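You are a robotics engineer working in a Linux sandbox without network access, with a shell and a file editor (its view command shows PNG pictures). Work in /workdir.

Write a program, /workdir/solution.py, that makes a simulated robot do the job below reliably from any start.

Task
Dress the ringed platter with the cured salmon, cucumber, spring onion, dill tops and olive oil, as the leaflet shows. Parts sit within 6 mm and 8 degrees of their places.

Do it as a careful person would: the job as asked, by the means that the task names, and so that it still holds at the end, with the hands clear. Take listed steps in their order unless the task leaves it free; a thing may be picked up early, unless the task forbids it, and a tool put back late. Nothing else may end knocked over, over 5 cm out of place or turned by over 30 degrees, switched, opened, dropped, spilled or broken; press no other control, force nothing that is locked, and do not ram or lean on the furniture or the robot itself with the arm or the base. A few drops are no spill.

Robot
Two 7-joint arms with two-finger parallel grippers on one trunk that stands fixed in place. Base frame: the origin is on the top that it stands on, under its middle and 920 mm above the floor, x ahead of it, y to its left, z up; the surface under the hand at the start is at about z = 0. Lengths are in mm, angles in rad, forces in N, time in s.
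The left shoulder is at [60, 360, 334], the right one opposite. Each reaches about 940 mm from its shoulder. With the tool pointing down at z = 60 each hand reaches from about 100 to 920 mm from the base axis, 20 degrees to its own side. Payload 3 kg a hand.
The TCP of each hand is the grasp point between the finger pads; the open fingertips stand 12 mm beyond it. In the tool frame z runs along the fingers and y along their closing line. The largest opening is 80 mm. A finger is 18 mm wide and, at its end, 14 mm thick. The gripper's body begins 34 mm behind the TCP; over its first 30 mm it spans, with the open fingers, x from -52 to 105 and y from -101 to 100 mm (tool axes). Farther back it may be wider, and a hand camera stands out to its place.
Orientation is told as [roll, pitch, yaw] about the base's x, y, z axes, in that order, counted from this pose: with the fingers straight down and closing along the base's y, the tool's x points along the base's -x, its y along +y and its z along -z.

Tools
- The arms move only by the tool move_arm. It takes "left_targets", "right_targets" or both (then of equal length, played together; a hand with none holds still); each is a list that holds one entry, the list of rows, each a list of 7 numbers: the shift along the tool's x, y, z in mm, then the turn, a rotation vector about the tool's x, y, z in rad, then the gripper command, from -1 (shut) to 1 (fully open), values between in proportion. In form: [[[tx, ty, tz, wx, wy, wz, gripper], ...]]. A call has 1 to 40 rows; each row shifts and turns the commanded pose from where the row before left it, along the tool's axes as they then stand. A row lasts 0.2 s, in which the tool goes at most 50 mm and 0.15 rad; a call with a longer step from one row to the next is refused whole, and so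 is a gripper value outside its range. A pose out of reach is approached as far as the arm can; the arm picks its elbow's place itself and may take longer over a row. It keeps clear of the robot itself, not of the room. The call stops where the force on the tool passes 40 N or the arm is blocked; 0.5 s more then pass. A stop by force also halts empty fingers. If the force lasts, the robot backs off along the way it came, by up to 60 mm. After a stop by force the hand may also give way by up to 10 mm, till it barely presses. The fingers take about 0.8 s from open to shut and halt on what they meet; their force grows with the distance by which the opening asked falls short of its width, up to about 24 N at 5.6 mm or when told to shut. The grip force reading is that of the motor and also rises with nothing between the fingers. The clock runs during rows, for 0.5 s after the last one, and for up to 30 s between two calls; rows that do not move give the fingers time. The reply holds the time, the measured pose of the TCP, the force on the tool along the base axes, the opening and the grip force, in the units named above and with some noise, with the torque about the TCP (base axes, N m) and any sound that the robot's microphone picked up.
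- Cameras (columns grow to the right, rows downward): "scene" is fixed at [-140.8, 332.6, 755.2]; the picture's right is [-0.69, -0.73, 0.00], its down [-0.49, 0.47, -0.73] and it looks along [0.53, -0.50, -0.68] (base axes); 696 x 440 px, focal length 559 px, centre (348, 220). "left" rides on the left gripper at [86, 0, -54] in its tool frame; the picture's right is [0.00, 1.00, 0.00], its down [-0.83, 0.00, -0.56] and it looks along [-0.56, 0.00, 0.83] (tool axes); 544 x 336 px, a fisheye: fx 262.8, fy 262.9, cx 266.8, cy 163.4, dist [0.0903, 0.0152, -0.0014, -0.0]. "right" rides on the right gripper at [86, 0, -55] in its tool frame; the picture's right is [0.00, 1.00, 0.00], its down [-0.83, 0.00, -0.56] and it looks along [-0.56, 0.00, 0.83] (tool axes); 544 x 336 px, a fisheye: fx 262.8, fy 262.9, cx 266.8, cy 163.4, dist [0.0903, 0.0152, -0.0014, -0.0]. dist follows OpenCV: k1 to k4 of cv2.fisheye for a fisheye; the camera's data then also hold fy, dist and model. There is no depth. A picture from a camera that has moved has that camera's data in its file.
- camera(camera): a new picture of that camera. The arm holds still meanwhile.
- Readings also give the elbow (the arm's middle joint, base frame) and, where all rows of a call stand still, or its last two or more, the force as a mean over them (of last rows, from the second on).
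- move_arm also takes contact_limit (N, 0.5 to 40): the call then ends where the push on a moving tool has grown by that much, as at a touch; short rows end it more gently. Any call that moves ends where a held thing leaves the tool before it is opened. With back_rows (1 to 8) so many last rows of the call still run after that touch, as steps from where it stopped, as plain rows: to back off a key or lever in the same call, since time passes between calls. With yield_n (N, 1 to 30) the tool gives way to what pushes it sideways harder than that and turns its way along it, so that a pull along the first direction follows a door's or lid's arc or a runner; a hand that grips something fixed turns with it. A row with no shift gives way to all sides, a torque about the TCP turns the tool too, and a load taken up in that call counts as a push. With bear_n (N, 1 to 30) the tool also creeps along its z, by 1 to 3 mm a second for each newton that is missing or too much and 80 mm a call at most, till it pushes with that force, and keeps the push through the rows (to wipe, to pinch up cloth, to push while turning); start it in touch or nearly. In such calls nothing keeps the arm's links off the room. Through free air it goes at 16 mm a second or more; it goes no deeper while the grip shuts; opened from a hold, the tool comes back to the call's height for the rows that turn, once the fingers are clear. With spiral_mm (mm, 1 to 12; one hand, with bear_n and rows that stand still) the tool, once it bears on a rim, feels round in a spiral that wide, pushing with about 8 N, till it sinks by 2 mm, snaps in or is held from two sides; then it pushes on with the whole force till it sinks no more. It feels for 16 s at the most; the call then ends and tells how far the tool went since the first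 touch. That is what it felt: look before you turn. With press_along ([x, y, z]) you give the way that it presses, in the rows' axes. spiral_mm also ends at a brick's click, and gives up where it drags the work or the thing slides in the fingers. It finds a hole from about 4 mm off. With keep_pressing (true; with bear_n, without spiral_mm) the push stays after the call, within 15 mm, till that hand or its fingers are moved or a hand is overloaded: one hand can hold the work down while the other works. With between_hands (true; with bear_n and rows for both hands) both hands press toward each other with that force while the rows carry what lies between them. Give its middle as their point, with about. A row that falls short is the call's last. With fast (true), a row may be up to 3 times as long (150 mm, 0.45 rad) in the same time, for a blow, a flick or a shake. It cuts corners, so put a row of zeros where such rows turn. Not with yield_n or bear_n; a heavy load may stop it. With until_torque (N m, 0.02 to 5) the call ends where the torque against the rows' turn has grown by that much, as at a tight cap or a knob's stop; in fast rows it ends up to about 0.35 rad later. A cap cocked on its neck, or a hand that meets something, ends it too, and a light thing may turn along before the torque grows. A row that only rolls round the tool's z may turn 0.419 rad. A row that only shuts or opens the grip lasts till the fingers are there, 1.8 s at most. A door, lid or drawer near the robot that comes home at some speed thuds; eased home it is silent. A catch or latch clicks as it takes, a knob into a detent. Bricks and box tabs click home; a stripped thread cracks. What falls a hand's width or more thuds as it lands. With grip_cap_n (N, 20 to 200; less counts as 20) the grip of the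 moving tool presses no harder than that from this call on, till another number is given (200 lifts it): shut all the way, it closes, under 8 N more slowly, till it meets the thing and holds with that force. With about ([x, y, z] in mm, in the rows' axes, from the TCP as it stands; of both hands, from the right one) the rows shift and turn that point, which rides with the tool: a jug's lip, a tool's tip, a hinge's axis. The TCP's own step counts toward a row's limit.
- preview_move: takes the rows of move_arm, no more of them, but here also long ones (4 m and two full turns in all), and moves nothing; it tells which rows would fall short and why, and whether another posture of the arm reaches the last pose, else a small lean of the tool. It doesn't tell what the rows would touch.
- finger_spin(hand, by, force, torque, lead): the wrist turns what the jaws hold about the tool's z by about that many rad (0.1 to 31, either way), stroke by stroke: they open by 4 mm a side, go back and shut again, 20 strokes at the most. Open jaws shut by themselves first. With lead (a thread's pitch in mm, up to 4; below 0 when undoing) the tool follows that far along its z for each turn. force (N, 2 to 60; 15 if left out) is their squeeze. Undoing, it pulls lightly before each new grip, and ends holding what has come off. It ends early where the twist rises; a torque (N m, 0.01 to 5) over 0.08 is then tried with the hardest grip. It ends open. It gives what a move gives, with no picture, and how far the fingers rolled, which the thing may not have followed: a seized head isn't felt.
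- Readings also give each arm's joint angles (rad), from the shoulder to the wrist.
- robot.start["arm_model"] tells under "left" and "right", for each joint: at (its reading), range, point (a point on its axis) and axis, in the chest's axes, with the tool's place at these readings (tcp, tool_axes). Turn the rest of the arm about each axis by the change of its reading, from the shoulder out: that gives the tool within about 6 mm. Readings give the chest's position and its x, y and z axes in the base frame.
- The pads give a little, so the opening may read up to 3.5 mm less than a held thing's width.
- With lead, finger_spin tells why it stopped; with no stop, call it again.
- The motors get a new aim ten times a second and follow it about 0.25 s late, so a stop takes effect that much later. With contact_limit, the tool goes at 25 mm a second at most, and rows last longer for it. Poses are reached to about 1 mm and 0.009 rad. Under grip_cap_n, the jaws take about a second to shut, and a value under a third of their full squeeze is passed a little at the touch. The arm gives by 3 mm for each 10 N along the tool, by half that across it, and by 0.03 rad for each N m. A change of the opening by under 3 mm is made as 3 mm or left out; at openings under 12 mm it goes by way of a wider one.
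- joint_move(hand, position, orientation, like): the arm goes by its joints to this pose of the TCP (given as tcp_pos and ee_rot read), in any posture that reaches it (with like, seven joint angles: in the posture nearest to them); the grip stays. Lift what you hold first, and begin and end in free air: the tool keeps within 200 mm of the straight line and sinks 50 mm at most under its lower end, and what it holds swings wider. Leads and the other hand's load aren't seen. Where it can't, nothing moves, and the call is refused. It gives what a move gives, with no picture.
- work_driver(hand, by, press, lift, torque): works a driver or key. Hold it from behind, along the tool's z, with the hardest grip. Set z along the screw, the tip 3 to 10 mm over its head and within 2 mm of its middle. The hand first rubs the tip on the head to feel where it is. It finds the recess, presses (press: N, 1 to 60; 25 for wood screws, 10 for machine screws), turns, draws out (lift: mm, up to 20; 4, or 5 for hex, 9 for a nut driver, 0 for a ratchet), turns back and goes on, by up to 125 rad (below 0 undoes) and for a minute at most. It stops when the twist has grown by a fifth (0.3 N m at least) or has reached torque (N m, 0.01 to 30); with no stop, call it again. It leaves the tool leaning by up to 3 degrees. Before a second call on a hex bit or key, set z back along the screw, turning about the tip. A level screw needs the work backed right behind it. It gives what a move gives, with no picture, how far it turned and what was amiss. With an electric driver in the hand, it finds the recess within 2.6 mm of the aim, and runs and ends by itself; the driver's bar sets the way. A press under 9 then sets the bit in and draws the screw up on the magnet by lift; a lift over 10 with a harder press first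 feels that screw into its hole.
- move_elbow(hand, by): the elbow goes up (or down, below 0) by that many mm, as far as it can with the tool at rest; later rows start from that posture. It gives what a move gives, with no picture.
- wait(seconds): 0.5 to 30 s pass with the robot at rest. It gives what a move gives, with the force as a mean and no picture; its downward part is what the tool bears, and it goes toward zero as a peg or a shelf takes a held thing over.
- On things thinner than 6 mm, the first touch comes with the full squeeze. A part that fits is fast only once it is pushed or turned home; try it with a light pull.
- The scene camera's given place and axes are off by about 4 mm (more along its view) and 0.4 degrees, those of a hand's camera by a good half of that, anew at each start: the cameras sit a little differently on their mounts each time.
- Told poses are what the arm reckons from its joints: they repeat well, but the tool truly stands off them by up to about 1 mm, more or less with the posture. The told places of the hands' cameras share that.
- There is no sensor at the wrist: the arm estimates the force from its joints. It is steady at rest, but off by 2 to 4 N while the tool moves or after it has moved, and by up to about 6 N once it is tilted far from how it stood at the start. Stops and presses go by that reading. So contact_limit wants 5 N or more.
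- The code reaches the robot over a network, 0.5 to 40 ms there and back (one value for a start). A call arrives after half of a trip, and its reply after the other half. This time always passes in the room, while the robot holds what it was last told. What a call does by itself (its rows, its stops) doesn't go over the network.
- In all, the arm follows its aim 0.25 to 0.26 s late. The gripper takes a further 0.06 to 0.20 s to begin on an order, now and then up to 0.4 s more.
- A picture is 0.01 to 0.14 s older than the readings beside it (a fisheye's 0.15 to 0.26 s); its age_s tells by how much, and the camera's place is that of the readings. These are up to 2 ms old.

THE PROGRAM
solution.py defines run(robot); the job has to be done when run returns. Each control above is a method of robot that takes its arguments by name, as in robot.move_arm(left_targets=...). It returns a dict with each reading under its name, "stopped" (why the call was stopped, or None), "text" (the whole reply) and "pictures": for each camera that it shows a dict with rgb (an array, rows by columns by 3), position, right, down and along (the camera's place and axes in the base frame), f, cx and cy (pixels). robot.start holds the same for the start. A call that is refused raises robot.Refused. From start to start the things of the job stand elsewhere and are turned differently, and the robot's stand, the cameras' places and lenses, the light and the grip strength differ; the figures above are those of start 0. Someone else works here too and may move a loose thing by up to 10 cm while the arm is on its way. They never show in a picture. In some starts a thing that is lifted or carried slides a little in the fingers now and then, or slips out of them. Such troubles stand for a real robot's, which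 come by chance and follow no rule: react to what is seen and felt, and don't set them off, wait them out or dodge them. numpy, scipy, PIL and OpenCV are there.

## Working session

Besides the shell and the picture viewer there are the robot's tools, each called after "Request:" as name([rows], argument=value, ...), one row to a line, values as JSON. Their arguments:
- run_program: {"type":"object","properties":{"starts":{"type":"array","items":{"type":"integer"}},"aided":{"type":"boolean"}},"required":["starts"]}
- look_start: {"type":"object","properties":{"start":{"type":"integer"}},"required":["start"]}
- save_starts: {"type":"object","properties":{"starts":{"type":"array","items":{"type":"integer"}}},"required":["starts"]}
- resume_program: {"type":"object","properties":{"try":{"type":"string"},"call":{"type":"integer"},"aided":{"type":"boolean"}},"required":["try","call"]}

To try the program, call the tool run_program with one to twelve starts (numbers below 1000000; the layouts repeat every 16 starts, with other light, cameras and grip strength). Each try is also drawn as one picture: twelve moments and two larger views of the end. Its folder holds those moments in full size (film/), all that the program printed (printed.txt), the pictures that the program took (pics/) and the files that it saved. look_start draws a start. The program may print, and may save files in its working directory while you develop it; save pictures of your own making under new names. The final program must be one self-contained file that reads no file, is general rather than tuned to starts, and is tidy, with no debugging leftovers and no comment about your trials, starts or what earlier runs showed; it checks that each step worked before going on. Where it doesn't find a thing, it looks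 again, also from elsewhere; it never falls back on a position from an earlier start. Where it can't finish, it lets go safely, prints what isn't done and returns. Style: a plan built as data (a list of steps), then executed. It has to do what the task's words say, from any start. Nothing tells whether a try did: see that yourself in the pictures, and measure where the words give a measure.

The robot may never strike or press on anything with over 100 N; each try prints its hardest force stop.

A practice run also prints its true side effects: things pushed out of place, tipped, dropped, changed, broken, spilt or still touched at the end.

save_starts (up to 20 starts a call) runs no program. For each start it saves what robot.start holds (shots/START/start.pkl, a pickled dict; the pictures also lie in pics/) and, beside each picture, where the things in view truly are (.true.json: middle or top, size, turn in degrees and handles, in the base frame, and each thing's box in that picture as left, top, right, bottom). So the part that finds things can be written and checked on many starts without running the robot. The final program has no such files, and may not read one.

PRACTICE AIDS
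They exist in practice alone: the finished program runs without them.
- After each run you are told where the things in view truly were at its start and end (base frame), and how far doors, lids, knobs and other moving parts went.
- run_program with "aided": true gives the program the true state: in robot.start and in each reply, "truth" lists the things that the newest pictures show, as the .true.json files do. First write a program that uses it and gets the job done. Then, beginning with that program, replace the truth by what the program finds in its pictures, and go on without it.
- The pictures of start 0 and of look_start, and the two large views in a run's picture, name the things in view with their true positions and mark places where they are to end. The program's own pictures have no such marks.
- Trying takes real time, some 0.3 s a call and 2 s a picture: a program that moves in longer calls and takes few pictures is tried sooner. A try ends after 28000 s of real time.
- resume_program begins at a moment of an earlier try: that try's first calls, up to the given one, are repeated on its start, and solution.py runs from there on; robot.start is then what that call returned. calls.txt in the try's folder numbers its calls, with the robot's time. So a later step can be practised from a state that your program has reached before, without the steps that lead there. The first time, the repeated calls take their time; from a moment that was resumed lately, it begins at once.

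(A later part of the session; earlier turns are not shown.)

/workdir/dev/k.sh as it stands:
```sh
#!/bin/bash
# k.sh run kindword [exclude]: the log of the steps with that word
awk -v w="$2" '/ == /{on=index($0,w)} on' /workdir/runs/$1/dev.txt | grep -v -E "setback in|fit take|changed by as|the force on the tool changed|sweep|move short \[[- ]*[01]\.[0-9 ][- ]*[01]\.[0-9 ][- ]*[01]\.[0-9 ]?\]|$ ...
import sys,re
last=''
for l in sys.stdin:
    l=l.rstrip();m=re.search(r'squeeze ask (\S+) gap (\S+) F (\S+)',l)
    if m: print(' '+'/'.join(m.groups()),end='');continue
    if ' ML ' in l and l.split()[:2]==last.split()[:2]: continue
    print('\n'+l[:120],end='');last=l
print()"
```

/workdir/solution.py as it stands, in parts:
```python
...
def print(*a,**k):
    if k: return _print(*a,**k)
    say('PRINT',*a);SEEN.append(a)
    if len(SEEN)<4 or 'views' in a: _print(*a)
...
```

View /workdir/v/a.png

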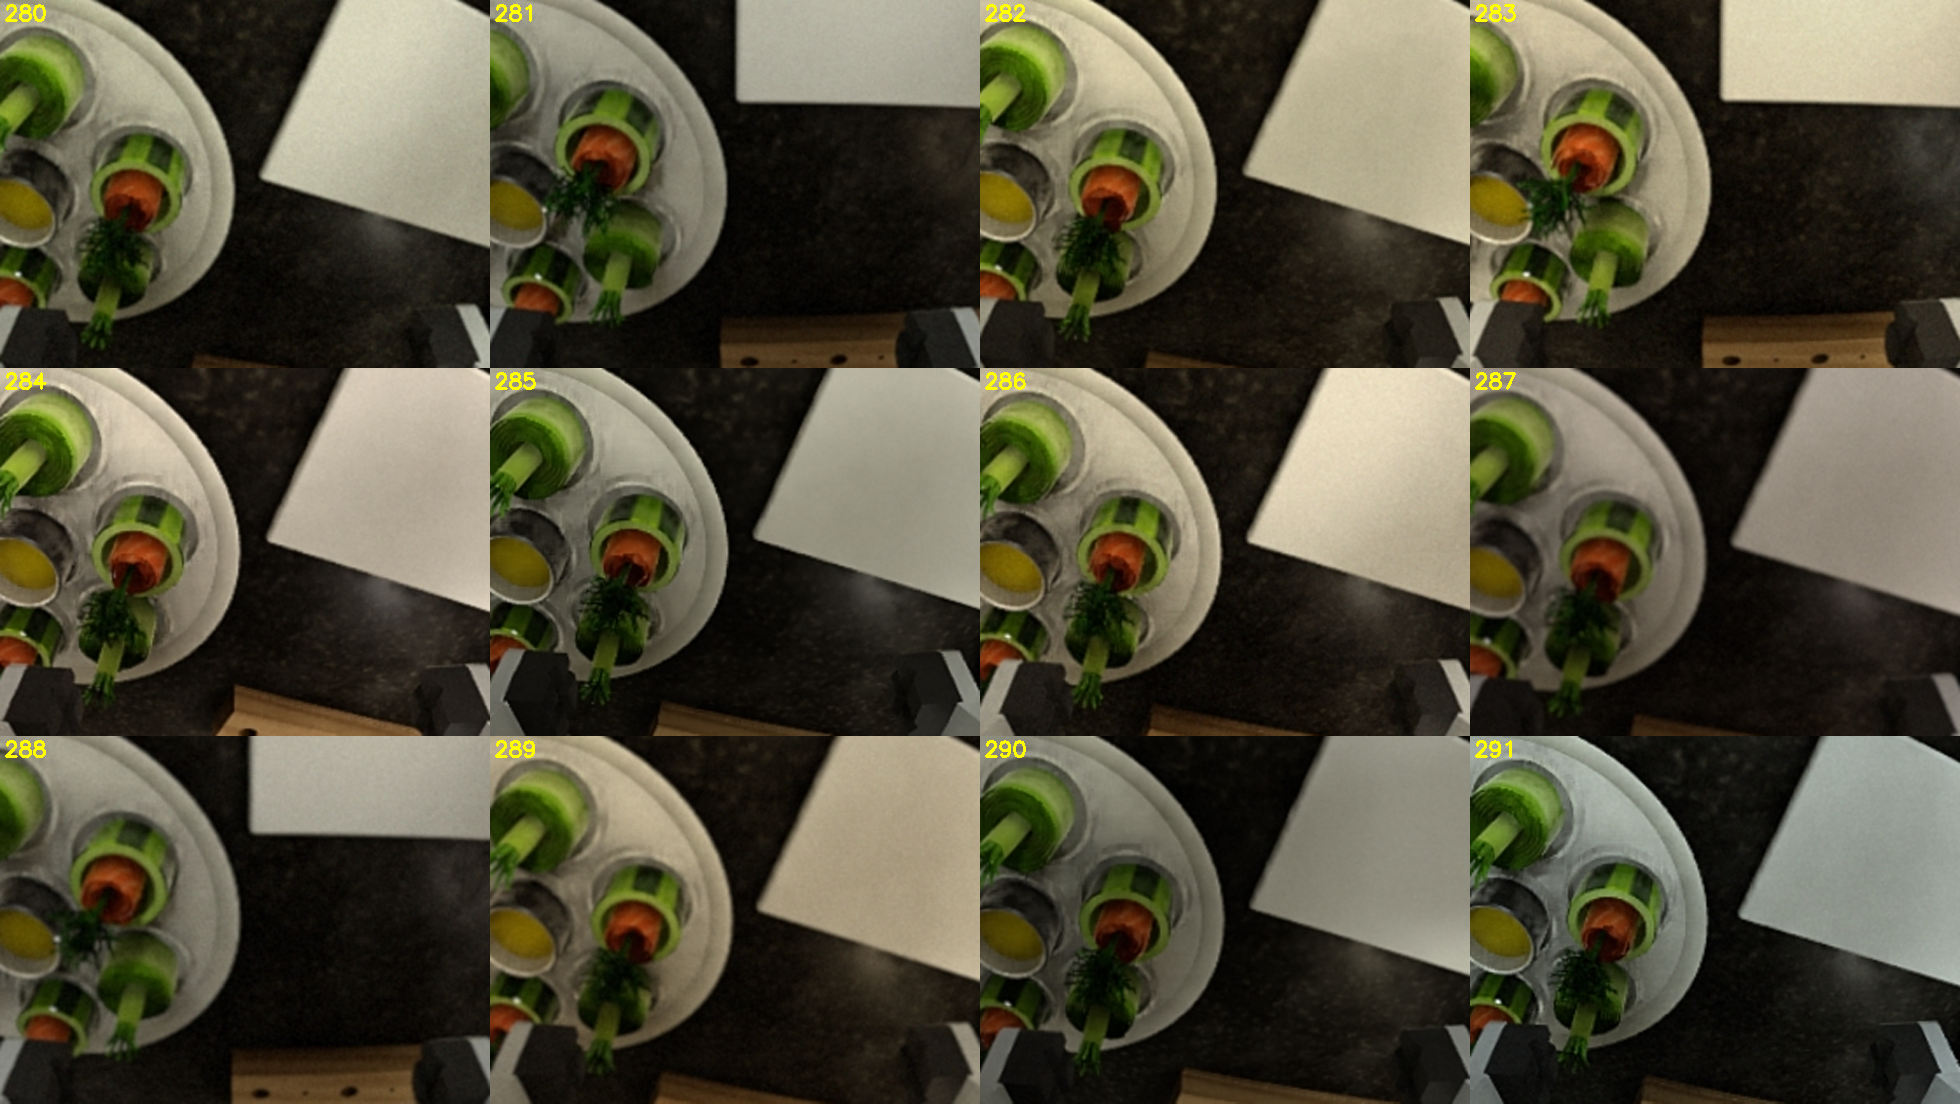

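Request:
run_program(starts=[256,258,263,265,267,272,274,276,279,281,283,288], aided=true)

```text
start 256: the program ran to its end; ended at 2077 s after 1469 calls; force stops 0; side effects: none; picture: runs/074_start256/film.png
truly, at the start (base frame, mm): ringed platter middle [350.0, -220.0, 7.0], turned -90.0 degrees; cucumber cup middle [212.0, 59.0, 21.0], turned -90.0 degrees; salmon roll middle [254.0, -463.0, 23.0], turned -114.0 degrees; dill top middle [574.0, 72.0, 6.0], turned 127.0 degrees; cucumber ribbon curl middle [411.0, 10.0, 14.0], turned 14.0 degrees; spring onion brush middle [495.0, 38.0, 37.0], turned -90.0 degrees; cucumber cup middle [322.0, -66.0, 17.0], turned -176.0 degrees; salmon roll middle [186.0, -335.0, 14.0], turned 8.0 degrees; dill top middle [501.0, -139.0, 6.0], turned 79.0 degrees; cucumber ribbon curl middle [193.0, -112.0, 19.0], turned 158.0 degrees; spring onion brush middle [495.0, -26.0, 37.0], turned -90.0 degrees; cucumber cup middle [181.0, -247.0, 13.0], turned 95.0 degrees; salmon roll middle [469.0, -391.0, 15.0], turned 18.0 degrees; dill top middle [493.0, -328.0, 6.0], turned 35.0 degrees; cucumber ribbon curl middle [345.0, -1.0, 14.0], turned 5.0 degrees; spring onion brush middle [495.0, -90.0, 37.0], turned -90.0 degrees
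truly, at the end (base frame, mm): ringed platter middle [350.0, -220.0, 7.0], turned -90.0 degrees; cucumber cup middle [316.0, -279.0, 22.0], turned 28.0 degrees; salmon roll middle [316.0, -279.0, 33.0], turned -59.0 degrees; cucumber ribbon curl middle [411.0, 10.0, 14.0], turned 14.0 degrees; spring onion brush middle [495.0, 38.0, 37.0], turned -90.0 degrees; cucumber cup middle [418.0, -220.0, 22.0], turned 176.0 degrees; salmon roll middle [317.0, -161.0, 33.0], turned 110.0 degrees; dill top middle [501.0, -139.0, 6.0], turned 79.0 degrees; cucumber ribbon curl middle [193.0, -112.0, 19.0], turned 158.0 degrees; spring onion brush middle [495.0, -26.0, 37.0], turned -90.0 degrees; cucumber cup middle [317.0, -161.0, 22.0], turned 140.0 degrees; salmon roll middle [418.0, -221.0, 33.0], turned -101.0 degrees; dill top middle [493.0, -328.0, 6.0], turned 35.0 degrees; cucumber ribbon curl middle [345.0, -1.0, 14.0], turned 5.0 degrees; spring onion brush middle [495.0, -90.0, 37.0], turned -90.0 degrees; olive oil dish middle [184.0, -454.0, 22.0], turned -139.0 degrees
the cucumber cup on ring 3: it has slipped out of the fingers
out: no clear way for the left arm
0 views 2381 s

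start 258: the program ran to its end; ended at 1764 s after 1292 calls; force stops 0; side effects: none; picture: runs/074_start258/film.png
truly, at the start (base frame, mm): ringed platter middle [350.0, -70.0, 7.0], turned -90.0 degrees; cucumber cup middle [212.0, 209.0, 21.0], turned -90.0 degrees; salmon roll middle [175.0, -121.0, 15.0], turned 57.0 degrees; dill top middle [621.0, 189.0, 6.0], turned -107.0 degrees; cucumber ribbon curl middle [189.0, -43.0, 14.0], turned 118.0 degrees; spring onion brush middle [477.0, 207.0, 37.0], turned -88.0 degrees; cucumber cup middle [380.0, 193.0, 13.0], turned -138.0 degrees; salmon roll middle [413.0, -228.0, 14.0], turned -81.0 degrees; dill top middle [504.0, -18.0, 6.0], turned 155.0 degrees; cucumber ribbon curl middle [273.0, 145.0, 22.0], turned -20.0 degrees; spring onion brush middle [479.0, 143.0, 37.0], turned -88.0 degrees; cucumber cup middle [212.0, 81.0, 21.0], turned -40.0 degrees; salmon roll middle [495.0, -94.0, 15.0], turned 44.0 degrees; dill top middle [504.0, -151.0, 6.0], turned -12.0 degrees; cucumber ribbon curl middle [273.0, 81.0, 22.0], turned 50.0 degrees; spring onion brush middle [481.0, 79.0, 37.0], turned -88.0 degrees
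truly, at the end (base frame, mm): ringed platter middle [350.0, -70.0, 7.0], turned -90.0 degrees; cucumber cup middle [318.0, -129.0, 22.0], turned 24.0 degrees; salmon roll middle [321.0, -11.0, 33.0], turned -45.0 degrees; dill top middle [621.0, 189.0, 6.0], turned -107.0 degrees; cucumber ribbon curl middle [189.0, -43.0, 14.0], turned 118.0 degrees; spring onion brush middle [477.0, 207.0, 37.0], turned -88.0 degrees; cucumber cup middle [319.0, -11.0, 22.0], turned -154.0 degrees; salmon roll middle [319.0, -129.0, 33.0], turned -12.0 degrees; dill top middle [504.0, -18.0, 6.0], turned 155.0 degrees; cucumber ribbon curl middle [273.0, 145.0, 22.0], turned -20.0 degrees; spring onion brush middle [479.0, 143.0, 37.0], turned -88.0 degrees; cucumber cup middle [421.0, -70.0, 22.0], turned -84.0 degrees; salmon roll middle [422.0, -69.0, 33.0], turned 152.0 degrees; dill top middle [504.0, -151.0, 6.0], turned -12.0 degrees; cucumber ribbon curl middle [273.0, 81.0, 22.0], turned 50.0 degrees; spring onion brush middle [481.0, 79.0, 37.0], turned -88.0 degrees
out: it has slipped out of the fingers
0 views 2011 s

start 263: the program ran to its end; ended at 1944 s after 1405 calls; force stops 0; side effects: none; picture: runs/074_start263/film.png
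truly, at the start (base frame, mm): ringed platter middle [350.0, -120.0, 7.0], turned -90.0 degrees; cucumber cup middle [212.0, 159.0, 21.0], turned -90.0 degrees; salmon roll middle [425.0, -298.0, 14.0], turned 92.0 degrees; dill top middle [506.0, 168.0, 41.0], turned -94.0 degrees; cucumber ribbon curl middle [341.0, 154.0, 14.0], turned -17.0 degrees; spring onion brush middle [506.0, 140.0, 37.0], turned -93.0 degrees; cucumber cup middle [212.0, 95.0, 21.0], turned -65.0 degrees; salmon roll middle [498.0, -376.0, 15.0], turned 55.0 degrees; dill top middle [434.0, 158.0, 6.0], turned 5.0 degrees; cucumber ribbon curl middle [418.0, 63.0, 14.0], turned -52.0 degrees; spring onion brush middle [503.0, 76.0, 37.0], turned -93.0 degrees; cucumber cup middle [187.0, -82.0, 13.0], turned -96.0 degrees; salmon roll middle [502.0, -220.0, 15.0], turned -72.0 degrees; dill top middle [598.0, 103.0, 6.0], turned -131.0 degrees; cucumber ribbon curl middle [175.0, -183.0, 14.0], turned 128.0 degrees; spring onion brush middle [499.0, 12.0, 37.0], turned -93.0 degrees
truly, at the end (base frame, mm): ringed platter middle [350.0, -120.0, 7.0], turned -90.0 degrees; cucumber cup middle [317.0, -62.0, 22.0], turned -137.0 degrees; salmon roll middle [316.0, -61.0, 33.0], turned 178.0 degrees; dill top middle [506.0, 168.0, 41.0], turned -94.0 degrees; cucumber ribbon curl middle [341.0, 154.0, 14.0], turned -17.0 degrees; spring onion brush middle [506.0, 140.0, 37.0], turned -93.0 degrees; cucumber cup middle [418.0, -121.0, 22.0], turned -96.0 degrees; salmon roll middle [315.0, -180.0, 33.0], turned -32.0 degrees; dill top middle [434.0, 158.0, 6.0], turned 5.0 degrees; cucumber ribbon curl middle [418.0, 63.0, 14.0], turned -52.0 degrees; spring onion brush middle [503.0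, 76.0, 37.0], turned -93.0 degrees; cucumber cup middle [316.0, -179.0, 22.0], turned -169.0 degrees; salmon roll middle [418.0, -120.0, 33.0], turned -170.0 degrees; dill top middle [598.0, 103.0, 6.0], turned -131.0 degrees; cucumber ribbon curl middle [175.0, -183.0, 14.0], turned 128.0 degrees; spring onion brush middle [499.0, 12.0, 37.0], turned -93.0 degrees
0 views 2211 s

start 265: the program ran to its end; ended at 2314 s after 1642 calls; force stops 0; side effects: none; picture: runs/074_start265/film.png
truly, at the start (base frame, mm): ringed platter middle [350.0, -220.0, 7.0], turned -90.0 degrees; cucumber cup middle [212.0, 59.0, 21.0], turned -90.0 degrees; salmon roll middle [510.0, -367.0, 15.0], turned -37.0 degrees; dill top middle [598.0, 102.0, 6.0], turned 103.0 degrees; cucumber ribbon curl middle [389.0, -32.0, 14.0], turned 86.0 degrees; spring onion brush middle [495.0, 38.0, 37.0], turned -90.0 degrees; cucumber cup middle [176.0, -227.0, 13.0], turned -109.0 degrees; salmon roll middle [191.0, -299.0, 15.0], turned -73.0 degrees; dill top middle [466.0, 70.0, 22.0], turned 31.0 degrees; cucumber ribbon curl middle [313.0, -14.0, 19.0], turned 60.0 degrees; spring onion brush middle [495.0, -26.0, 37.0], turned -90.0 degrees; cucumber cup middle [212.0, -69.0, 21.0], turned -40.0 degrees; salmon roll middle [277.0, -538.0, 14.0], turned -179.0 degrees; dill top middle [596.0, 14.0, 6.0], turned -180.0 degrees; cucumber ribbon curl middle [516.0, -184.0, 14.0], turned 109.0 degrees; spring onion brush middle [495.0, -90.0, 37.0], turned -90.0 degrees
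truly, at the end (base frame, mm): ringed platter middle [350.0, -220.0, 7.0], turned -90.0 degrees; cucumber cup middle [317.0, -277.0, 22.0], turned 28.0 degrees; salmon roll middle [418.0, -221.0, 33.0], turned 160.0 degrees; dill top middle [598.0, 102.0, 6.0], turned 103.0 degrees; cucumber ribbon curl middle [389.0, -32.0, 14.0], turned 86.0 degrees; spring onion brush middle [495.0, 38.0, 37.0], turned -90.0 degrees; cucumber cup middle [419.0, -220.0, 22.0], turned 46.0 degrees; salmon roll middle [317.0, -278.0, 33.0], turned -177.0 degrees; dill top middle [466.0, 70.0, 22.0], turned 31.0 degrees; cucumber ribbon curl middle [313.0, -14.0, 19.0], turned 60.0 degrees; spring onion brush middle [495.0, -26.0, 37.0], turned -90.0 degrees; cucumber cup middle [316.0, -162.0, 22.0], turned -68.0 degrees; salmon roll middle [316.0, -164.0, 33.0], turned -104.0 degrees; dill top middle [596.0, 14.0, 6.0], turned -180.0 degrees; cucumber ribbon curl middle [516.0, -184.0, 14.0], turned 109.0 degrees; spring onion brush middle [495.0, -90.0, 37.0], turned -90.0 degrees
the salmon roll on ring 3: the fingers met something on their way to the salmon roll
the salmon roll on ring 1: the salmon roll is not where it was
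0 views 2635 s

start 267: the program ran to its end; ended at 1906 s after 1367 calls; force stops 0; side effects: none; picture: runs/074_start267/film.png
truly, at the start (base frame, mm): ringed platter middle [350.0, -220.0, 7.0], turned -90.0 degrees; cucumber cup middle [196.0, 31.0, 21.0], turned -169.0 degrees; salmon roll middle [350.0, -542.0, 14.0], turned 3.0 degrees; dill top middle [573.0, 15.0, 6.0], turned 115.0 degrees; cucumber ribbon curl middle [353.0, 33.0, 14.0], turned -81.0 degrees; spring onion brush middle [495.0, 38.0, 37.0], turned -90.0 degrees; cucumber cup middle [276.0, 9.0, 21.0], turned 79.0 degrees; salmon roll middle [171.0, -457.0, 15.0], turned 14.0 degrees; dill top middle [440.0, -62.0, 6.0], turned 118.0 degrees; cucumber ribbon curl middle [200.0, -157.0, 14.0], turned 91.0 degrees; spring onion brush middle [495.0, -26.0, 37.0], turned -90.0 degrees; cucumber cup middle [362.0, -41.0, 13.0], turned 128.0 degrees; salmon roll middle [462.0, -452.0, 15.0], turned -171.0 degrees; dill top middle [423.0, 42.0, 6.0], turned 20.0 degrees; cucumber ribbon curl middle [273.0, -69.0, 22.0], turned 50.0 degrees; spring onion brush middle [495.0, -90.0, 37.0], turned -90.0 degrees
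truly, at the end (base frame, mm): ringed platter middle [350.0, -220.0, 7.0], turned -90.0 degrees; cucumber cup middle [319.0, -279.0, 22.0], turned -93.0 degrees; salmon roll middle [318.0, -279.0, 33.0], turned 84.0 degrees; cucumber cup middle [316.0, -162.0, 22.0], turned 47.0 degrees; salmon roll middle [318.0, -162.0, 33.0], turned 149.0 degrees; dill top middle [440.0, -62.0, 6.0], turned 118.0 degrees; cucumber ribbon curl middle [200.0, -157.0, 14.0], turned 91.0 degrees; cucumber cup middle [417.0, -219.0, 22.0], turned 104.0 degrees; salmon roll middle [417.0, -219.0, 33.0], turned 163.0 degrees; cucumber ribbon curl middle [273.0, -69.0, 22.0], turned 50.0 degrees; spring onion brush middle [495.0, -90.0, 37.0], turned -90.0 degrees; olive oil dish middle [510.0, -228.0, 14.0], turned 127.0 degrees
out: it has slipped out of the fingers
0 views 2221 s

start 272: the program ran to its end; ended at 2052 s after 1522 calls; force stops 0; side effects: bites roll1 on the floor; picture: runs/074_start272/film.png
truly, at the start (base frame, mm): ringed platter middle [350.0, -220.0, 7.0], turned -90.0 degrees; cucumber cup middle [212.0, 59.0, 21.0], turned -90.0 degrees; salmon roll middle [254.0, -463.0, 23.0], turned -114.0 degrees; dill top middle [574.0, 72.0, 6.0], turned 127.0 degrees; cucumber ribbon curl middle [411.0, 10.0, 14.0], turned 14.0 degrees; spring onion brush middle [495.0, 38.0, 37.0], turned -90.0 degrees; cucumber cup middle [322.0, -66.0, 17.0], turned -176.0 degrees; salmon roll middle [186.0, -335.0, 14.0], turned 8.0 degrees; dill top middle [501.0, -139.0, 6.0], turned 79.0 degrees; cucumber ribbon curl middle [193.0, -112.0, 19.0], turned 158.0 degrees; spring onion brush middle [495.0, -26.0, 37.0], turned -90.0 degrees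; cucumber cup middle [181.0, -247.0, 13.0], turned 95.0 degrees; salmon roll middle [469.0, -391.0, 15.0], turned 18.0 degrees; dill top middle [493.0, -328.0, 6.0], turned 35.0 degrees; cucumber ribbon curl middle [345.0, -1.0, 14.0], turned 5.0 degrees; spring onion brush middle [495.0, -90.0, 37.0], turned -90.0 degrees
truly, at the end (base frame, mm): ringed platter middle [350.0, -220.0, 7.0], turned -90.0 degrees; cucumber cup middle [317.0, -280.0, 22.0], turned 27.0 degrees; salmon roll middle [315.0, -161.0, 33.0], turned -119.0 degrees; dill top middle [574.0, 72.0, 6.0], turned 127.0 degrees; cucumber ribbon curl middle [411.0, 10.0, 14.0], turned 14.0 degrees; spring onion brush middle [495.0, 38.0, 37.0], turned -90.0 degrees; cucumber cup middle [418.0, -220.0, 22.0], turned 110.0 degrees; dill top middle [501.0, -139.0, 6.0], turned 79.0 degrees; cucumber ribbon curl middle [193.0, -113.0, 19.0], turned 158.0 degrees; spring onion brush middle [495.0, -26.0, 37.0], turned -90.0 degrees; cucumber cup middle [316.0, -161.0, 22.0], turned -155.0 degrees; salmon roll middle [416.0, -221.0, 33.0], turned -162.0 degrees; dill top middle [493.0, -328.0, 6.0], turned 35.0 degrees; cucumber ribbon curl middle [345.0, -1.0, 14.0], turned 5.0 degrees; spring onion brush middle [495.0, -90.0, 37.0], turned -90.0 degrees; olive oil dish middle [184.0, -454.0, 22.0], turned -139.0 degrees
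the salmon roll on ring 3: it has slipped out of the fingers
the salmon roll on ring 5: no salmon roll is to be seen
the salmon roll on ring 5: no salmon roll is to be seen
0 views 2332 s

start 274: the program ran to its end; ended at 2288 s after 1594 calls; force stops 0; side effects: none; picture: runs/074_start274/film.png
truly, at the start (base frame, mm): ringed platter middle [350.0, -70.0, 7.0], turned -90.0 degrees; cucumber cup middle [212.0, 209.0, 21.0], turned -90.0 degrees; salmon roll middle [175.0, -121.0, 15.0], turned 57.0 degrees; dill top middle [621.0, 189.0, 6.0], turned -107.0 degrees; cucumber ribbon curl middle [189.0, -43.0, 14.0], turned 118.0 degrees; spring onion brush middle [477.0, 207.0, 37.0], turned -88.0 degrees; cucumber cup middle [380.0, 193.0, 13.0], turned -138.0 degrees; salmon roll middle [413.0, -228.0, 14.0], turned -81.0 degrees; dill top middle [504.0, -18.0, 6.0], turned 155.0 degrees; cucumber ribbon curl middle [273.0, 145.0, 22.0], turned -20.0 degrees; spring onion brush middle [479.0, 143.0, 37.0], turned -88.0 degrees; cucumber cup middle [212.0, 81.0, 21.0], turned -40.0 degrees; salmon roll middle [495.0, -94.0, 15.0], turned 44.0 degrees; dill top middle [504.0, -151.0, 6.0], turned -12.0 degrees; cucumber ribbon curl middle [273.0, 81.0, 22.0], turned 50.0 degrees; spring onion brush middle [481.0, 79.0, 37.0], turned -88.0 degrees
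truly, at the end (base frame, mm): ringed platter middle [350.0, -70.0, 7.0], turned -90.0 degrees; cucumber cup middle [316.0, -11.0, 22.0], turned -120.0 degrees; salmon roll middle [315.0, -12.0, 33.0], turned -131.0 degrees; cucumber ribbon curl middle [189.0, -43.0, 14.0], turned 118.0 degrees; spring onion brush middle [477.0, 207.0, 37.0], turned -88.0 degrees; cucumber cup middle [315.0, -129.0, 22.0], turned -168.0 degrees; salmon roll middle [315.0, -129.0, 33.0], turned -60.0 degrees; dill top middle [504.0, -18.0, 6.0], turned 155.0 degrees; cucumber ribbon curl middle [273.0, 145.0, 22.0], turned -20.0 degrees; spring onion brush middle [479.0, 143.0, 37.0], turned -88.0 degrees; cucumber cup middle [418.0, -70.0, 22.0], turned -129.0 degrees; salmon roll middle [418.0, -72.0, 33.0], turned -141.0 degrees; dill top middle [504.0, -151.0, 6.0], turned -12.0 degrees; cucumber ribbon curl middle [273.0, 81.0, 22.0], turned 50.0 degrees; spring onion brush middle [481.0, 79.0, 37.0], turned -88.0 degrees; olive oil dish middle [328.0, -361.0, 19.0], turned -118.0 degrees
the salmon roll on ring 5: the salmon roll is not where it was
the salmon roll on ring 5: it has slipped out of the fingers
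the salmon roll on ring 5: it has slipped out of the fingers
0 views 2591 s

start 276: the program ran to its end; ended at 2356 s after 1695 calls; force stops 0; side effects: none; picture: runs/074_start276/film.png
truly, at the start (base frame, mm): ringed platter middle [350.0, -120.0, 7.0], turned -90.0 degrees; cucumber cup middle [212.0, 159.0, 21.0], turned -90.0 degrees; salmon roll middle [172.0, -257.0, 15.0], turned -176.0 degrees; dill top middle [630.0, 136.0, 6.0], turned -85.0 degrees; cucumber ribbon curl middle [379.0, 66.0, 14.0], turned -179.0 degrees; spring onion brush middle [495.0, 138.0, 37.0], turned -90.0 degrees; cucumber cup middle [212.0, 95.0, 21.0], turned -65.0 degrees; salmon roll middle [184.0, -403.0, 15.0], turned 93.0 degrees; dill top middle [518.0, -60.0, 6.0], turned 107.0 degrees; cucumber ribbon curl middle [189.0, -140.0, 14.0], turned -68.0 degrees; spring onion brush middle [495.0, 74.0, 37.0], turned -90.0 degrees; cucumber cup middle [183.0, 3.0, 21.0], turned -160.0 degrees; salmon roll middle [271.0, -439.0, 15.0], turned 116.0 degrees; dill top middle [442.0, 192.0, 6.0], turned -34.0 degrees; cucumber ribbon curl middle [311.0, 50.0, 20.0], turned -58.0 degrees; spring onion brush middle [495.0, 10.0, 37.0], turned -90.0 degrees
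truly, at the end (base frame, mm): ringed platter middle [350.0, -120.0, 7.0], turned -90.0 degrees; cucumber cup middle [315.0, -61.0, 22.0], turned -137.0 degrees; salmon roll middle [418.0, -119.0, 33.0], turned 112.0 degrees; cucumber ribbon curl middle [379.0, 66.0, 14.0], turned -179.0 degrees; cucumber cup middle [418.0, -119.0, 22.0], turned -109.0 degrees; salmon roll middle [315.0, -61.0, 33.0], turned 104.0 degrees; dill top middle [518.0, -60.0, 6.0], turned 107.0 degrees; cucumber ribbon curl middle [189.0, -140.0, 14.0], turned -68.0 degrees; spring onion brush middle [495.0, 74.0, 37.0], turned -90.0 degrees; cucumber cup middle [183.0, 3.0, 21.0], turned -160.0 degrees; salmon roll middle [271.0, -439.0, 15.0], turned 116.0 degrees; cucumber ribbon curl middle [311.0, 50.0, 20.0], turned -58.0 degrees; spring onion brush middle [495.0, 10.0, 37.0], turned -90.0 degrees; olive oil dish middle [460.0, -323.0, 14.0], turned -127.0 degrees
the cucumber cup on ring 1: the cucumber cup is not where it was
the cucumber cup on ring 5: no cucumber cup is to be seen
the cucumber cup on ring 5: no cucumber cup is to be seen
0 views 2661 s

start 279: the program ran to its end; ended at 2001 s after 1442 calls; force stops 0; side effects: none; picture: runs/074_start279/film.png
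truly, at the start (base frame, mm): ringed platter middle [350.0, -120.0, 7.0], turned -90.0 degrees; cucumber cup middle [212.0, 159.0, 21.0], turned -90.0 degrees; salmon roll middle [425.0, -298.0, 14.0], turned 92.0 degrees; dill top middle [506.0, 168.0, 41.0], turned -94.0 degrees; cucumber ribbon curl middle [341.0, 154.0, 14.0], turned -17.0 degrees; spring onion brush middle [506.0, 139.0, 37.0], turned -93.0 degrees; cucumber cup middle [212.0, 95.0, 21.0], turned -65.0 degrees; salmon roll middle [498.0, -376.0, 15.0], turned 55.0 degrees; dill top middle [434.0, 158.0, 6.0], turned 5.0 degrees; cucumber ribbon curl middle [418.0, 63.0, 14.0], turned -52.0 degrees; spring onion brush middle [503.0, 76.0, 37.0], turned -93.0 degrees; cucumber cup middle [187.0, -82.0, 13.0], turned -96.0 degrees; salmon roll middle [502.0, -220.0, 15.0], turned -72.0 degrees; dill top middle [598.0, 103.0, 6.0], turned -131.0 degrees; cucumber ribbon curl middle [175.0, -183.0, 14.0], turned 128.0 degrees; spring onion brush middle [499.0, 12.0, 37.0], turned -93.0 degrees
truly, at the end (base frame, mm): ringed platter middle [350.0, -120.0, 7.0], turned -90.0 degrees; cucumber cup middle [316.0, -179.0, 22.0], turned 124.0 degrees; salmon roll middle [316.0, -61.0, 33.0], turned 13.0 degrees; dill top middle [506.0, 168.0, 41.0], turned -94.0 degrees; cucumber ribbon curl middle [341.0, 154.0, 14.0], turned -17.0 degrees; spring onion brush middle [506.0, 139.0, 37.0], turned -93.0 degrees; cucumber cup middle [316.0, -61.0, 22.0], turned -98.0 degrees; salmon roll middle [316.0, -180.0, 33.0], turned -26.0 degrees; dill top middle [434.0, 158.0, 6.0], turned 5.0 degrees; cucumber ribbon curl middle [418.0, 63.0, 14.0], turned -52.0 degrees; spring onion brush middle [503.0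, 76.0, 37.0], turned -93.0 degrees; cucumber cup middle [418.0, -120.0, 22.0], turned -152.0 degrees; salmon roll middle [419.0, -120.0, 33.0], turned 91.0 degrees; dill top middle [598.0, 103.0, 6.0], turned -131.0 degrees; cucumber ribbon curl middle [175.0, -183.0, 14.0], turned 128.0 degrees; spring onion brush middle [499.0, 12.0, 37.0], turned -93.0 degrees
the salmon roll on ring 1: the salmon roll is not where it was
0 views 2257 s

start 281: the program ran to its end; ended at 2990 s after 2144 calls; force stops 0; side effects: none; picture: runs/074_start281/film.png
truly, at the start (base frame, mm): ringed platter middle [350.0, -220.0, 7.0], turned -90.0 degrees; cucumber cup middle [212.0, 59.0, 21.0], turned -90.0 degrees; salmon roll middle [510.0, -367.0, 15.0], turned -37.0 degrees; dill top middle [598.0, 102.0, 6.0], turned 103.0 degrees; cucumber ribbon curl middle [389.0, -32.0, 14.0], turned 86.0 degrees; spring onion brush middle [495.0, 38.0, 37.0], turned -90.0 degrees; cucumber cup middle [176.0, -227.0, 13.0], turned -109.0 degrees; salmon roll middle [191.0, -299.0, 15.0], turned -73.0 degrees; dill top middle [466.0, 70.0, 22.0], turned 31.0 degrees; cucumber ribbon curl middle [313.0, -13.0, 19.0], turned 60.0 degrees; spring onion brush middle [495.0, -26.0, 37.0], turned -90.0 degrees; cucumber cup middle [212.0, -69.0, 21.0], turned -40.0 degrees; salmon roll middle [277.0, -538.0, 14.0], turned -179.0 degrees; dill top middle [596.0, 14.0, 6.0], turned -180.0 degrees; cucumber ribbon curl middle [516.0, -184.0, 14.0], turned 109.0 degrees; spring onion brush middle [495.0, -90.0, 37.0], turned -90.0 degrees
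truly, at the end (base frame, mm): ringed platter middle [350.0, -220.0, 7.0], turned -90.0 degrees; cucumber cup middle [317.0, -280.0, 22.0], turned 23.0 degrees; salmon roll middle [317.0, -161.0, 33.0], turned 82.0 degrees; dill top middle [598.0, 102.0, 6.0], turned 103.0 degrees; cucumber ribbon curl middle [389.0, -32.0, 14.0], turned 86.0 degrees; spring onion brush middle [495.0, 38.0, 37.0], turned -90.0 degrees; cucumber cup middle [418.0, -221.0, 22.0], turned 45.0 degrees; salmon roll middle [210.0, -59.0, 23.0], turned -37.0 degrees; dill top middle [466.0, 70.0, 22.0], turned 31.0 degrees; cucumber ribbon curl middle [313.0, -13.0, 19.0], turned 60.0 degrees; spring onion brush middle [495.0, -26.0, 37.0], turned -90.0 degrees; cucumber cup middle [316.0, -162.0, 22.0], turned -60.0 degrees; salmon roll middle [418.0, -220.0, 33.0], turned -117.0 degrees; dill top middle [596.0, 14.0, 6.0], turned -180.0 degrees; cucumber ribbon curl middle [516.0, -184.0, 14.0], turned 109.0 degrees; spring onion brush middle [495.0, -90.0, 37.0], turned -90.0 degrees
the salmon roll on ring 1: the salmon roll is not where it was
the salmon roll on ring 1: the fingers met something on their way to the salmon roll
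the salmon roll on ring 1: it has slipped out of the fingers
0 views 3274 s

start 283: the program ran to its end; ended at 1911 s after 1308 calls; force stops 0; side effects: none; picture: runs/074_start283/film.png
truly, at the start (base frame, mm): ringed platter middle [350.0, -220.0, 7.0], turned -90.0 degrees; cucumber cup middle [196.0, 31.0, 21.0], turned -169.0 degrees; salmon roll middle [350.0, -542.0, 14.0], turned 3.0 degrees; dill top middle [573.0, 15.0, 6.0], turned 115.0 degrees; cucumber ribbon curl middle [353.0, 33.0, 14.0], turned -81.0 degrees; spring onion brush middle [495.0, 38.0, 37.0], turned -90.0 degrees; cucumber cup middle [276.0, 9.0, 21.0], turned 79.0 degrees; salmon roll middle [171.0, -457.0, 15.0], turned 14.0 degrees; dill top middle [440.0, -62.0, 6.0], turned 118.0 degrees; cucumber ribbon curl middle [200.0, -157.0, 14.0], turned 91.0 degrees; spring onion brush middle [495.0, -26.0, 37.0], turned -90.0 degrees; cucumber cup middle [362.0, -41.0, 13.0], turned 128.0 degrees; salmon roll middle [462.0, -452.0, 15.0], turned -171.0 degrees; dill top middle [423.0, 42.0, 6.0], turned 20.0 degrees; cucumber ribbon curl middle [273.0, -69.0, 22.0], turned 50.0 degrees; spring onion brush middle [495.0, -90.0, 37.0], turned -90.0 degrees
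truly, at the end (base frame, mm): ringed platter middle [350.0, -220.0, 7.0], turned -90.0 degrees; cucumber cup middle [317.0, -278.0, 22.0], turned -58.0 degrees; salmon roll middle [315.0, -278.0, 33.0], turned 153.0 degrees; dill top middle [573.0, 15.0, 6.0], turned 115.0 degrees; cucumber ribbon curl middle [353.0, 33.0, 14.0], turned -81.0 degrees; spring onion brush middle [495.0, 38.0, 37.0], turned -90.0 degrees; cucumber cup middle [317.0, -161.0, 22.0], turned 52.0 degrees; salmon roll middle [317.0, -160.0, 33.0], turned 26.0 degrees; dill top middle [440.0, -62.0, 6.0], turned 118.0 degrees; cucumber ribbon curl middle [200.0, -157.0, 14.0], turned 91.0 degrees; spring onion brush middle [495.0, -26.0, 37.0], turned -90.0 degrees; cucumber cup middle [418.0, -220.0, 22.0], turned 102.0 degrees; salmon roll middle [418.0, -219.0, 33.0], turned 151.0 degrees; dill top middle [423.0, 42.0, 6.0], turned 20.0 degrees; cucumber ribbon curl middle [273.0, -69.0, 22.0], turned 50.0 degrees; spring onion brush middle [495.0, -90.0, 37.0], turned -90.0 degrees
0 views 2201 s

start 288: the program ran to its end; ended at 2845 s after 2054 calls; force stops 0; side effects: bites roll2 broken; picture: runs/074_start288/film.png
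truly, at the start (base frame, mm): ringed platter middle [350.0, -220.0, 7.0], turned -90.0 degrees; cucumber cup middle [212.0, 59.0, 21.0], turned -90.0 degrees; salmon roll middle [254.0, -463.0, 23.0], turned -114.0 degrees; dill top middle [574.0, 72.0, 6.0], turned 127.0 degrees; cucumber ribbon curl middle [411.0, 10.0, 14.0], turned 14.0 degrees; spring onion brush middle [495.0, 38.0, 37.0], turned -90.0 degrees; cucumber cup middle [322.0, -66.0, 17.0], turned -176.0 degrees; salmon roll middle [186.0, -335.0, 14.0], turned 8.0 degrees; dill top middle [501.0, -139.0, 6.0], turned 79.0 degrees; cucumber ribbon curl middle [193.0, -112.0, 19.0], turned 158.0 degrees; spring onion brush middle [495.0, -26.0, 37.0], turned -90.0 degrees; cucumber cup middle [181.0, -247.0, 13.0], turned 95.0 degrees; salmon roll middle [469.0, -391.0, 15.0], turned 18.0 degrees; dill top middle [493.0, -328.0, 6.0], turned 35.0 degrees; cucumber ribbon curl middle [345.0, -1.0, 14.0], turned 5.0 degrees; spring onion brush middle [495.0, -90.0, 37.0], turned -90.0 degrees
truly, at the end (base frame, mm): ringed platter middle [350.0, -220.0, 7.0], turned -90.0 degrees; cucumber cup middle [317.0, -279.0, 22.0], turned 26.0 degrees; salmon roll middle [315.0, -278.0, 33.0], turned -108.0 degrees; dill top middle [574.0, 72.0, 6.0], turned 127.0 degrees; cucumber ribbon curl middle [411.0, 10.0, 14.0], turned 14.0 degrees; spring onion brush middle [495.0, 38.0, 37.0], turned -90.0 degrees; cucumber cup middle [420.0, -220.0, 22.0], turned 112.0 degrees; salmon roll middle [317.0, -160.0, 33.0], turned 167.0 degrees; dill top middle [501.0, -139.0, 6.0], turned 79.0 degrees; cucumber ribbon curl middle [193.0, -113.0, 19.0], turned 158.0 degrees; spring onion brush middle [495.0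, -26.0, 37.0], turned -90.0 degrees; cucumber cup middle [316.0, -159.0, 22.0], turned -103.0 degrees; salmon roll middle [258.0, -53.0, 23.0], turned -3.0 degrees; dill top middle [493.0, -328.0, 6.0], turned 35.0 degrees; cucumber ribbon curl middle [345.0, -1.0, 14.0], turned 5.0 degrees; spring onion brush middle [495.0, -90.0, 37.0], turned -90.0 degrees
the salmon roll on ring 1: it has slipped out of the fingers
the salmon roll on ring 1: no salmon roll is to be seen
the salmon roll on ring 1: no salmon roll is to be seen
0 views 3189 s
```

```bash
cd /workdir/dev; cp final_073.py ../solution.py; ./k.sh 074_start276 "cup on ring 5" "inspect curl \[(379|311|18[78]\.. -1)" | head -24; echo; cat > t136.py <<'E'
import glob,re,sys,numpy as np
rows=[]
for f in sorted(glob.glob(f'/workdir/runs/{sys.argv[1]}*/dev.txt')):
    run=f.split('/')[-2][-3:];on=False;cur=None
    for l in open(f):
        if ' == ' in l: on='salmon' in l;out='out:' in l
        if not on: continue
        if ' plan ' in l:
            cur=dict(run=run+' '+l.split()[1],out=out,plan=re.sub(r'.*plan |cost \S+ ','',l.strip()),sq=[],ev=[],F=[]);rows.append(cur)
        m=re.search(r'squeeze ask (\S+) gap (\S+) F (\S+)',l)
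        if m and cur: cur['sq'].append(tuple(map(float,m.groups())))
        if 'FORCES' in l and cur: cur['F']+=list(map(float,l.split('FORCES')[1].split()))
        if 'PRINT' in l and cur and cur['sq']: cur['ev'].append(l.split(': ')[-1].strip()[:18])
rows=[r for r in rows if r['sq']]
print(len(rows),'grips; pulses',sum(max(s[2] for s in r['sq'])>6 for r in rows),'deep',sum(r['sq'][-1][1]<r['sq'][-1][0]-.6 for r in rows))
for r in rows:
    if max(s[2] for s in r['sq'])>6 or any('slip' in e or 'shift' in e or 'not sit' in e for e in r['ev']) or r['F'] and max(r['F'])>6:
        print(r['run'],'out'*r['out'],r['plan'][:-7],' '.join('%.1f/%.1f/%.1f'%s for s in r['sq'][-4:]),'|',*r['F'][:6],r['ev'][:1])
print(np.histogram([min(r['F']) for r in rows if r['F'] and not r['ev']],[0,.25,.45,.65,.85,1.25,2,9])[0])
E
python3 t136.py 074
```

```text
v71 == the cucumber cup on ring 5
v81 GONE top [212.3 3.3 38.6] t138 review
v81 GONE rush [221.4 143.2 11.8] t124 review
v84 inspect curl [183.2 3. 25.5] t12 | err [-127.8 -47. 5.5] T21
v88 search [349.6 -119.9 0. ] 17 curl [183.2 3. 25.5] t12
v88 P ring 5: no cucumber cup is to be seen
v88 == the cucumber cup on ring 5
v107 inspect curl [188. -139.4 13.5] t0 | err [-1. 0.6 -0.5] T0
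v110 inspect rush [183. -1.8 25.1] t72 | err [-312. -11.8 -11.9] T0
v114 search [349.6 -119.9 0. ] 17 rush [208.3 10.9 30.7] t33
v114 P ring 5: no cucumber cup is to be seen
v114 == the cucumber cup on ring 5
v133 inspect curl [188. -139.5 13.5] t0 | err [-1. 0.5 -0.5] T0
v137 search [349.6 -119.9 0. ] 17 curl [188. -139.5 13.5] t0
v137 P ring 5: no cucumber cup is to be seen
v137 == the cucumber cup on ring 5
v156 inspect curl [187.8 -139.5 13.5] t0 | err [-1.2 0.5 -0.5] T0
v160 search [349.6 -119.9 0. ] 18 curl [187.8 -139.5 13.5] t0
v160 P ring 5: no cucumber cup is to be seen
v160 == the cucumber cup on ring 5
v176 inspect curl [310.9 50.3 19.3] t20 | err [-0.1 0.3 -0.7] T21
v179 inspect curl [187.7 -139.6 13.5] t0 | err [-1.3 0.4 -0.5] T0
v183 search [349.6 -119.9 0. ] 19 curl [187.7 -139.6 13.5] t0

318 grips; pulses 10 deep 93
258 v196 out left StopoverTrue lean 0 axis -0 h 31 off 0 27.7/25.9/2.5 | 0.1 0.1 0.1 0.0 ['it has slipped out']
267 v170 out left StopoverTrue lean 0 axis -0 h 31 off 0 27.7/27.6/0.1 27.2/27.6/0.1 26.7/26.7/0.4 26.2/24.4/1.8 | 0.0 0.1 0.1 ['it has slipped out']
272 v73  right StopoverTrue lean 48 axis -42 h 23 off 4 27.7/26.8/7.0 28.5/29.0/0.5 28.0/28.6/2.0 | 1.6 1.5 0.1 0.1 0.1 0.0 ['it has slipped out']
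272 v273  right Seat lean -0 axis 0 h 31 off 0 27.2/24.2/18.6 28.0/28.2/0.0 27.5/27.5/0.6 27.0/25.7/2.2 | 2.4 2.3 2.7 2.1 2.3 2.2 []
274 v109  right Seat lean -6 axis -6 h 31 off 0 27.7/27.9/1.3 | 0.1 0.0 0.1 0.0 ['it has slipped out']
274 v122  right Seat lean -6 axis -6 h 31 off 0 27.7/28.1/0.8 | 0.0 0.1 0.0 0.0 0.1 0.1 ['it has slipped out']
274 v208  right Seat lean 0 axis 0 h 31 off 0 27.7/25.7/2.1 | 0.0 0.1 0.1 0.1 ['it has slipped out']
274 v267  right Seat lean 0 axis 0 h 31 off 0 27.7/27.7/1.1 | 1.3 0.9 0.7 0.1 0.0 0.1 ['it has slipped out']
279 v89  right StopoverTrue lean 36 axis -54 h 23 off 4 27.7/26.6/18.0 28.5/28.8/1.4 | 1.3 1.1 1.3 1.0 0.9 1.3 []
279 v142  right Seat lean 0 axis 0 h 31 off 0 27.7/24.6/13.5 28.5/28.8/1.6 | 0.5 1.3 0.8 1.1 1.1 1.5 []
279 v153  right Seat lean 0 axis -0 h 31 off 0 27.7/26.2/17.6 28.5/28.5/1.6 | 1.0 0.6 1.1 0.6 1.2 1.1 []
279 v215 out left StopoverTrue lean -0 axis -0 h 31 off 0 27.7/24.3/13.9 28.5/28.5/1.5 | 0.7 1.0 0.7 0.6 0.8 0.8 []
279 v231  right Seat lean 0 axis 0 h 31 off 0 27.7/24.0/13.4 28.5/28.8/0.4 28.0/27.2/2.8 | 2.6 2.1 2.2 2.5 2.2 1.9 []
281 v65  right StopoverTrue lean 42 axis -48 h 23 off 4 27.7/24.2/16.7 28.5/28.6/0.1 28.0/28.2/1.0 | 0.0 0.0 0.1 0.1 ['it has slipped out']
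281 v87  right Seat lean 0 axis 0 h 31 off 0 27.7/27.9/0.9 | 0.8 0.6 1.7 0.0 0.0 0.1 ['it has slipped out']
281 v130  left Seat lean -30 axis -30 h 34 off 0 27.7/23.5/14.6 28.5/28.4/0.0 28.0/28.6/0.3 27.5/27.7/0.8 | 0.7 0.3 0.4 0.4 0.1 0.8 []
281 v201 out left StopoverTrue lean -0 axis -0 h 31 off 0 27.2/23.3/14.8 28.0/28.2/0.1 27.5/27.3/0.2 27.0/27.5/1.1 | 0.9 1.4 1.0 0.1 0.9 0.4 []
288 v100  right Seat lean -0 axis 0 h 31 off 0 27.7/27.6/0.0 27.2/27.6/0.1 26.7/26.8/0.1 26.2/24.2/2.1 | 0.1 0.1 0.2 0.1 0.0 0.1 ['it has slipped out']
288 v374  right Seat lean -0 axis 0 h 31 off 0 27.7/27.8/1.8 | 0.1 0.1 0.1 0.0 ['it has slipped out']
[36 44 40 34 41 67 31]
```

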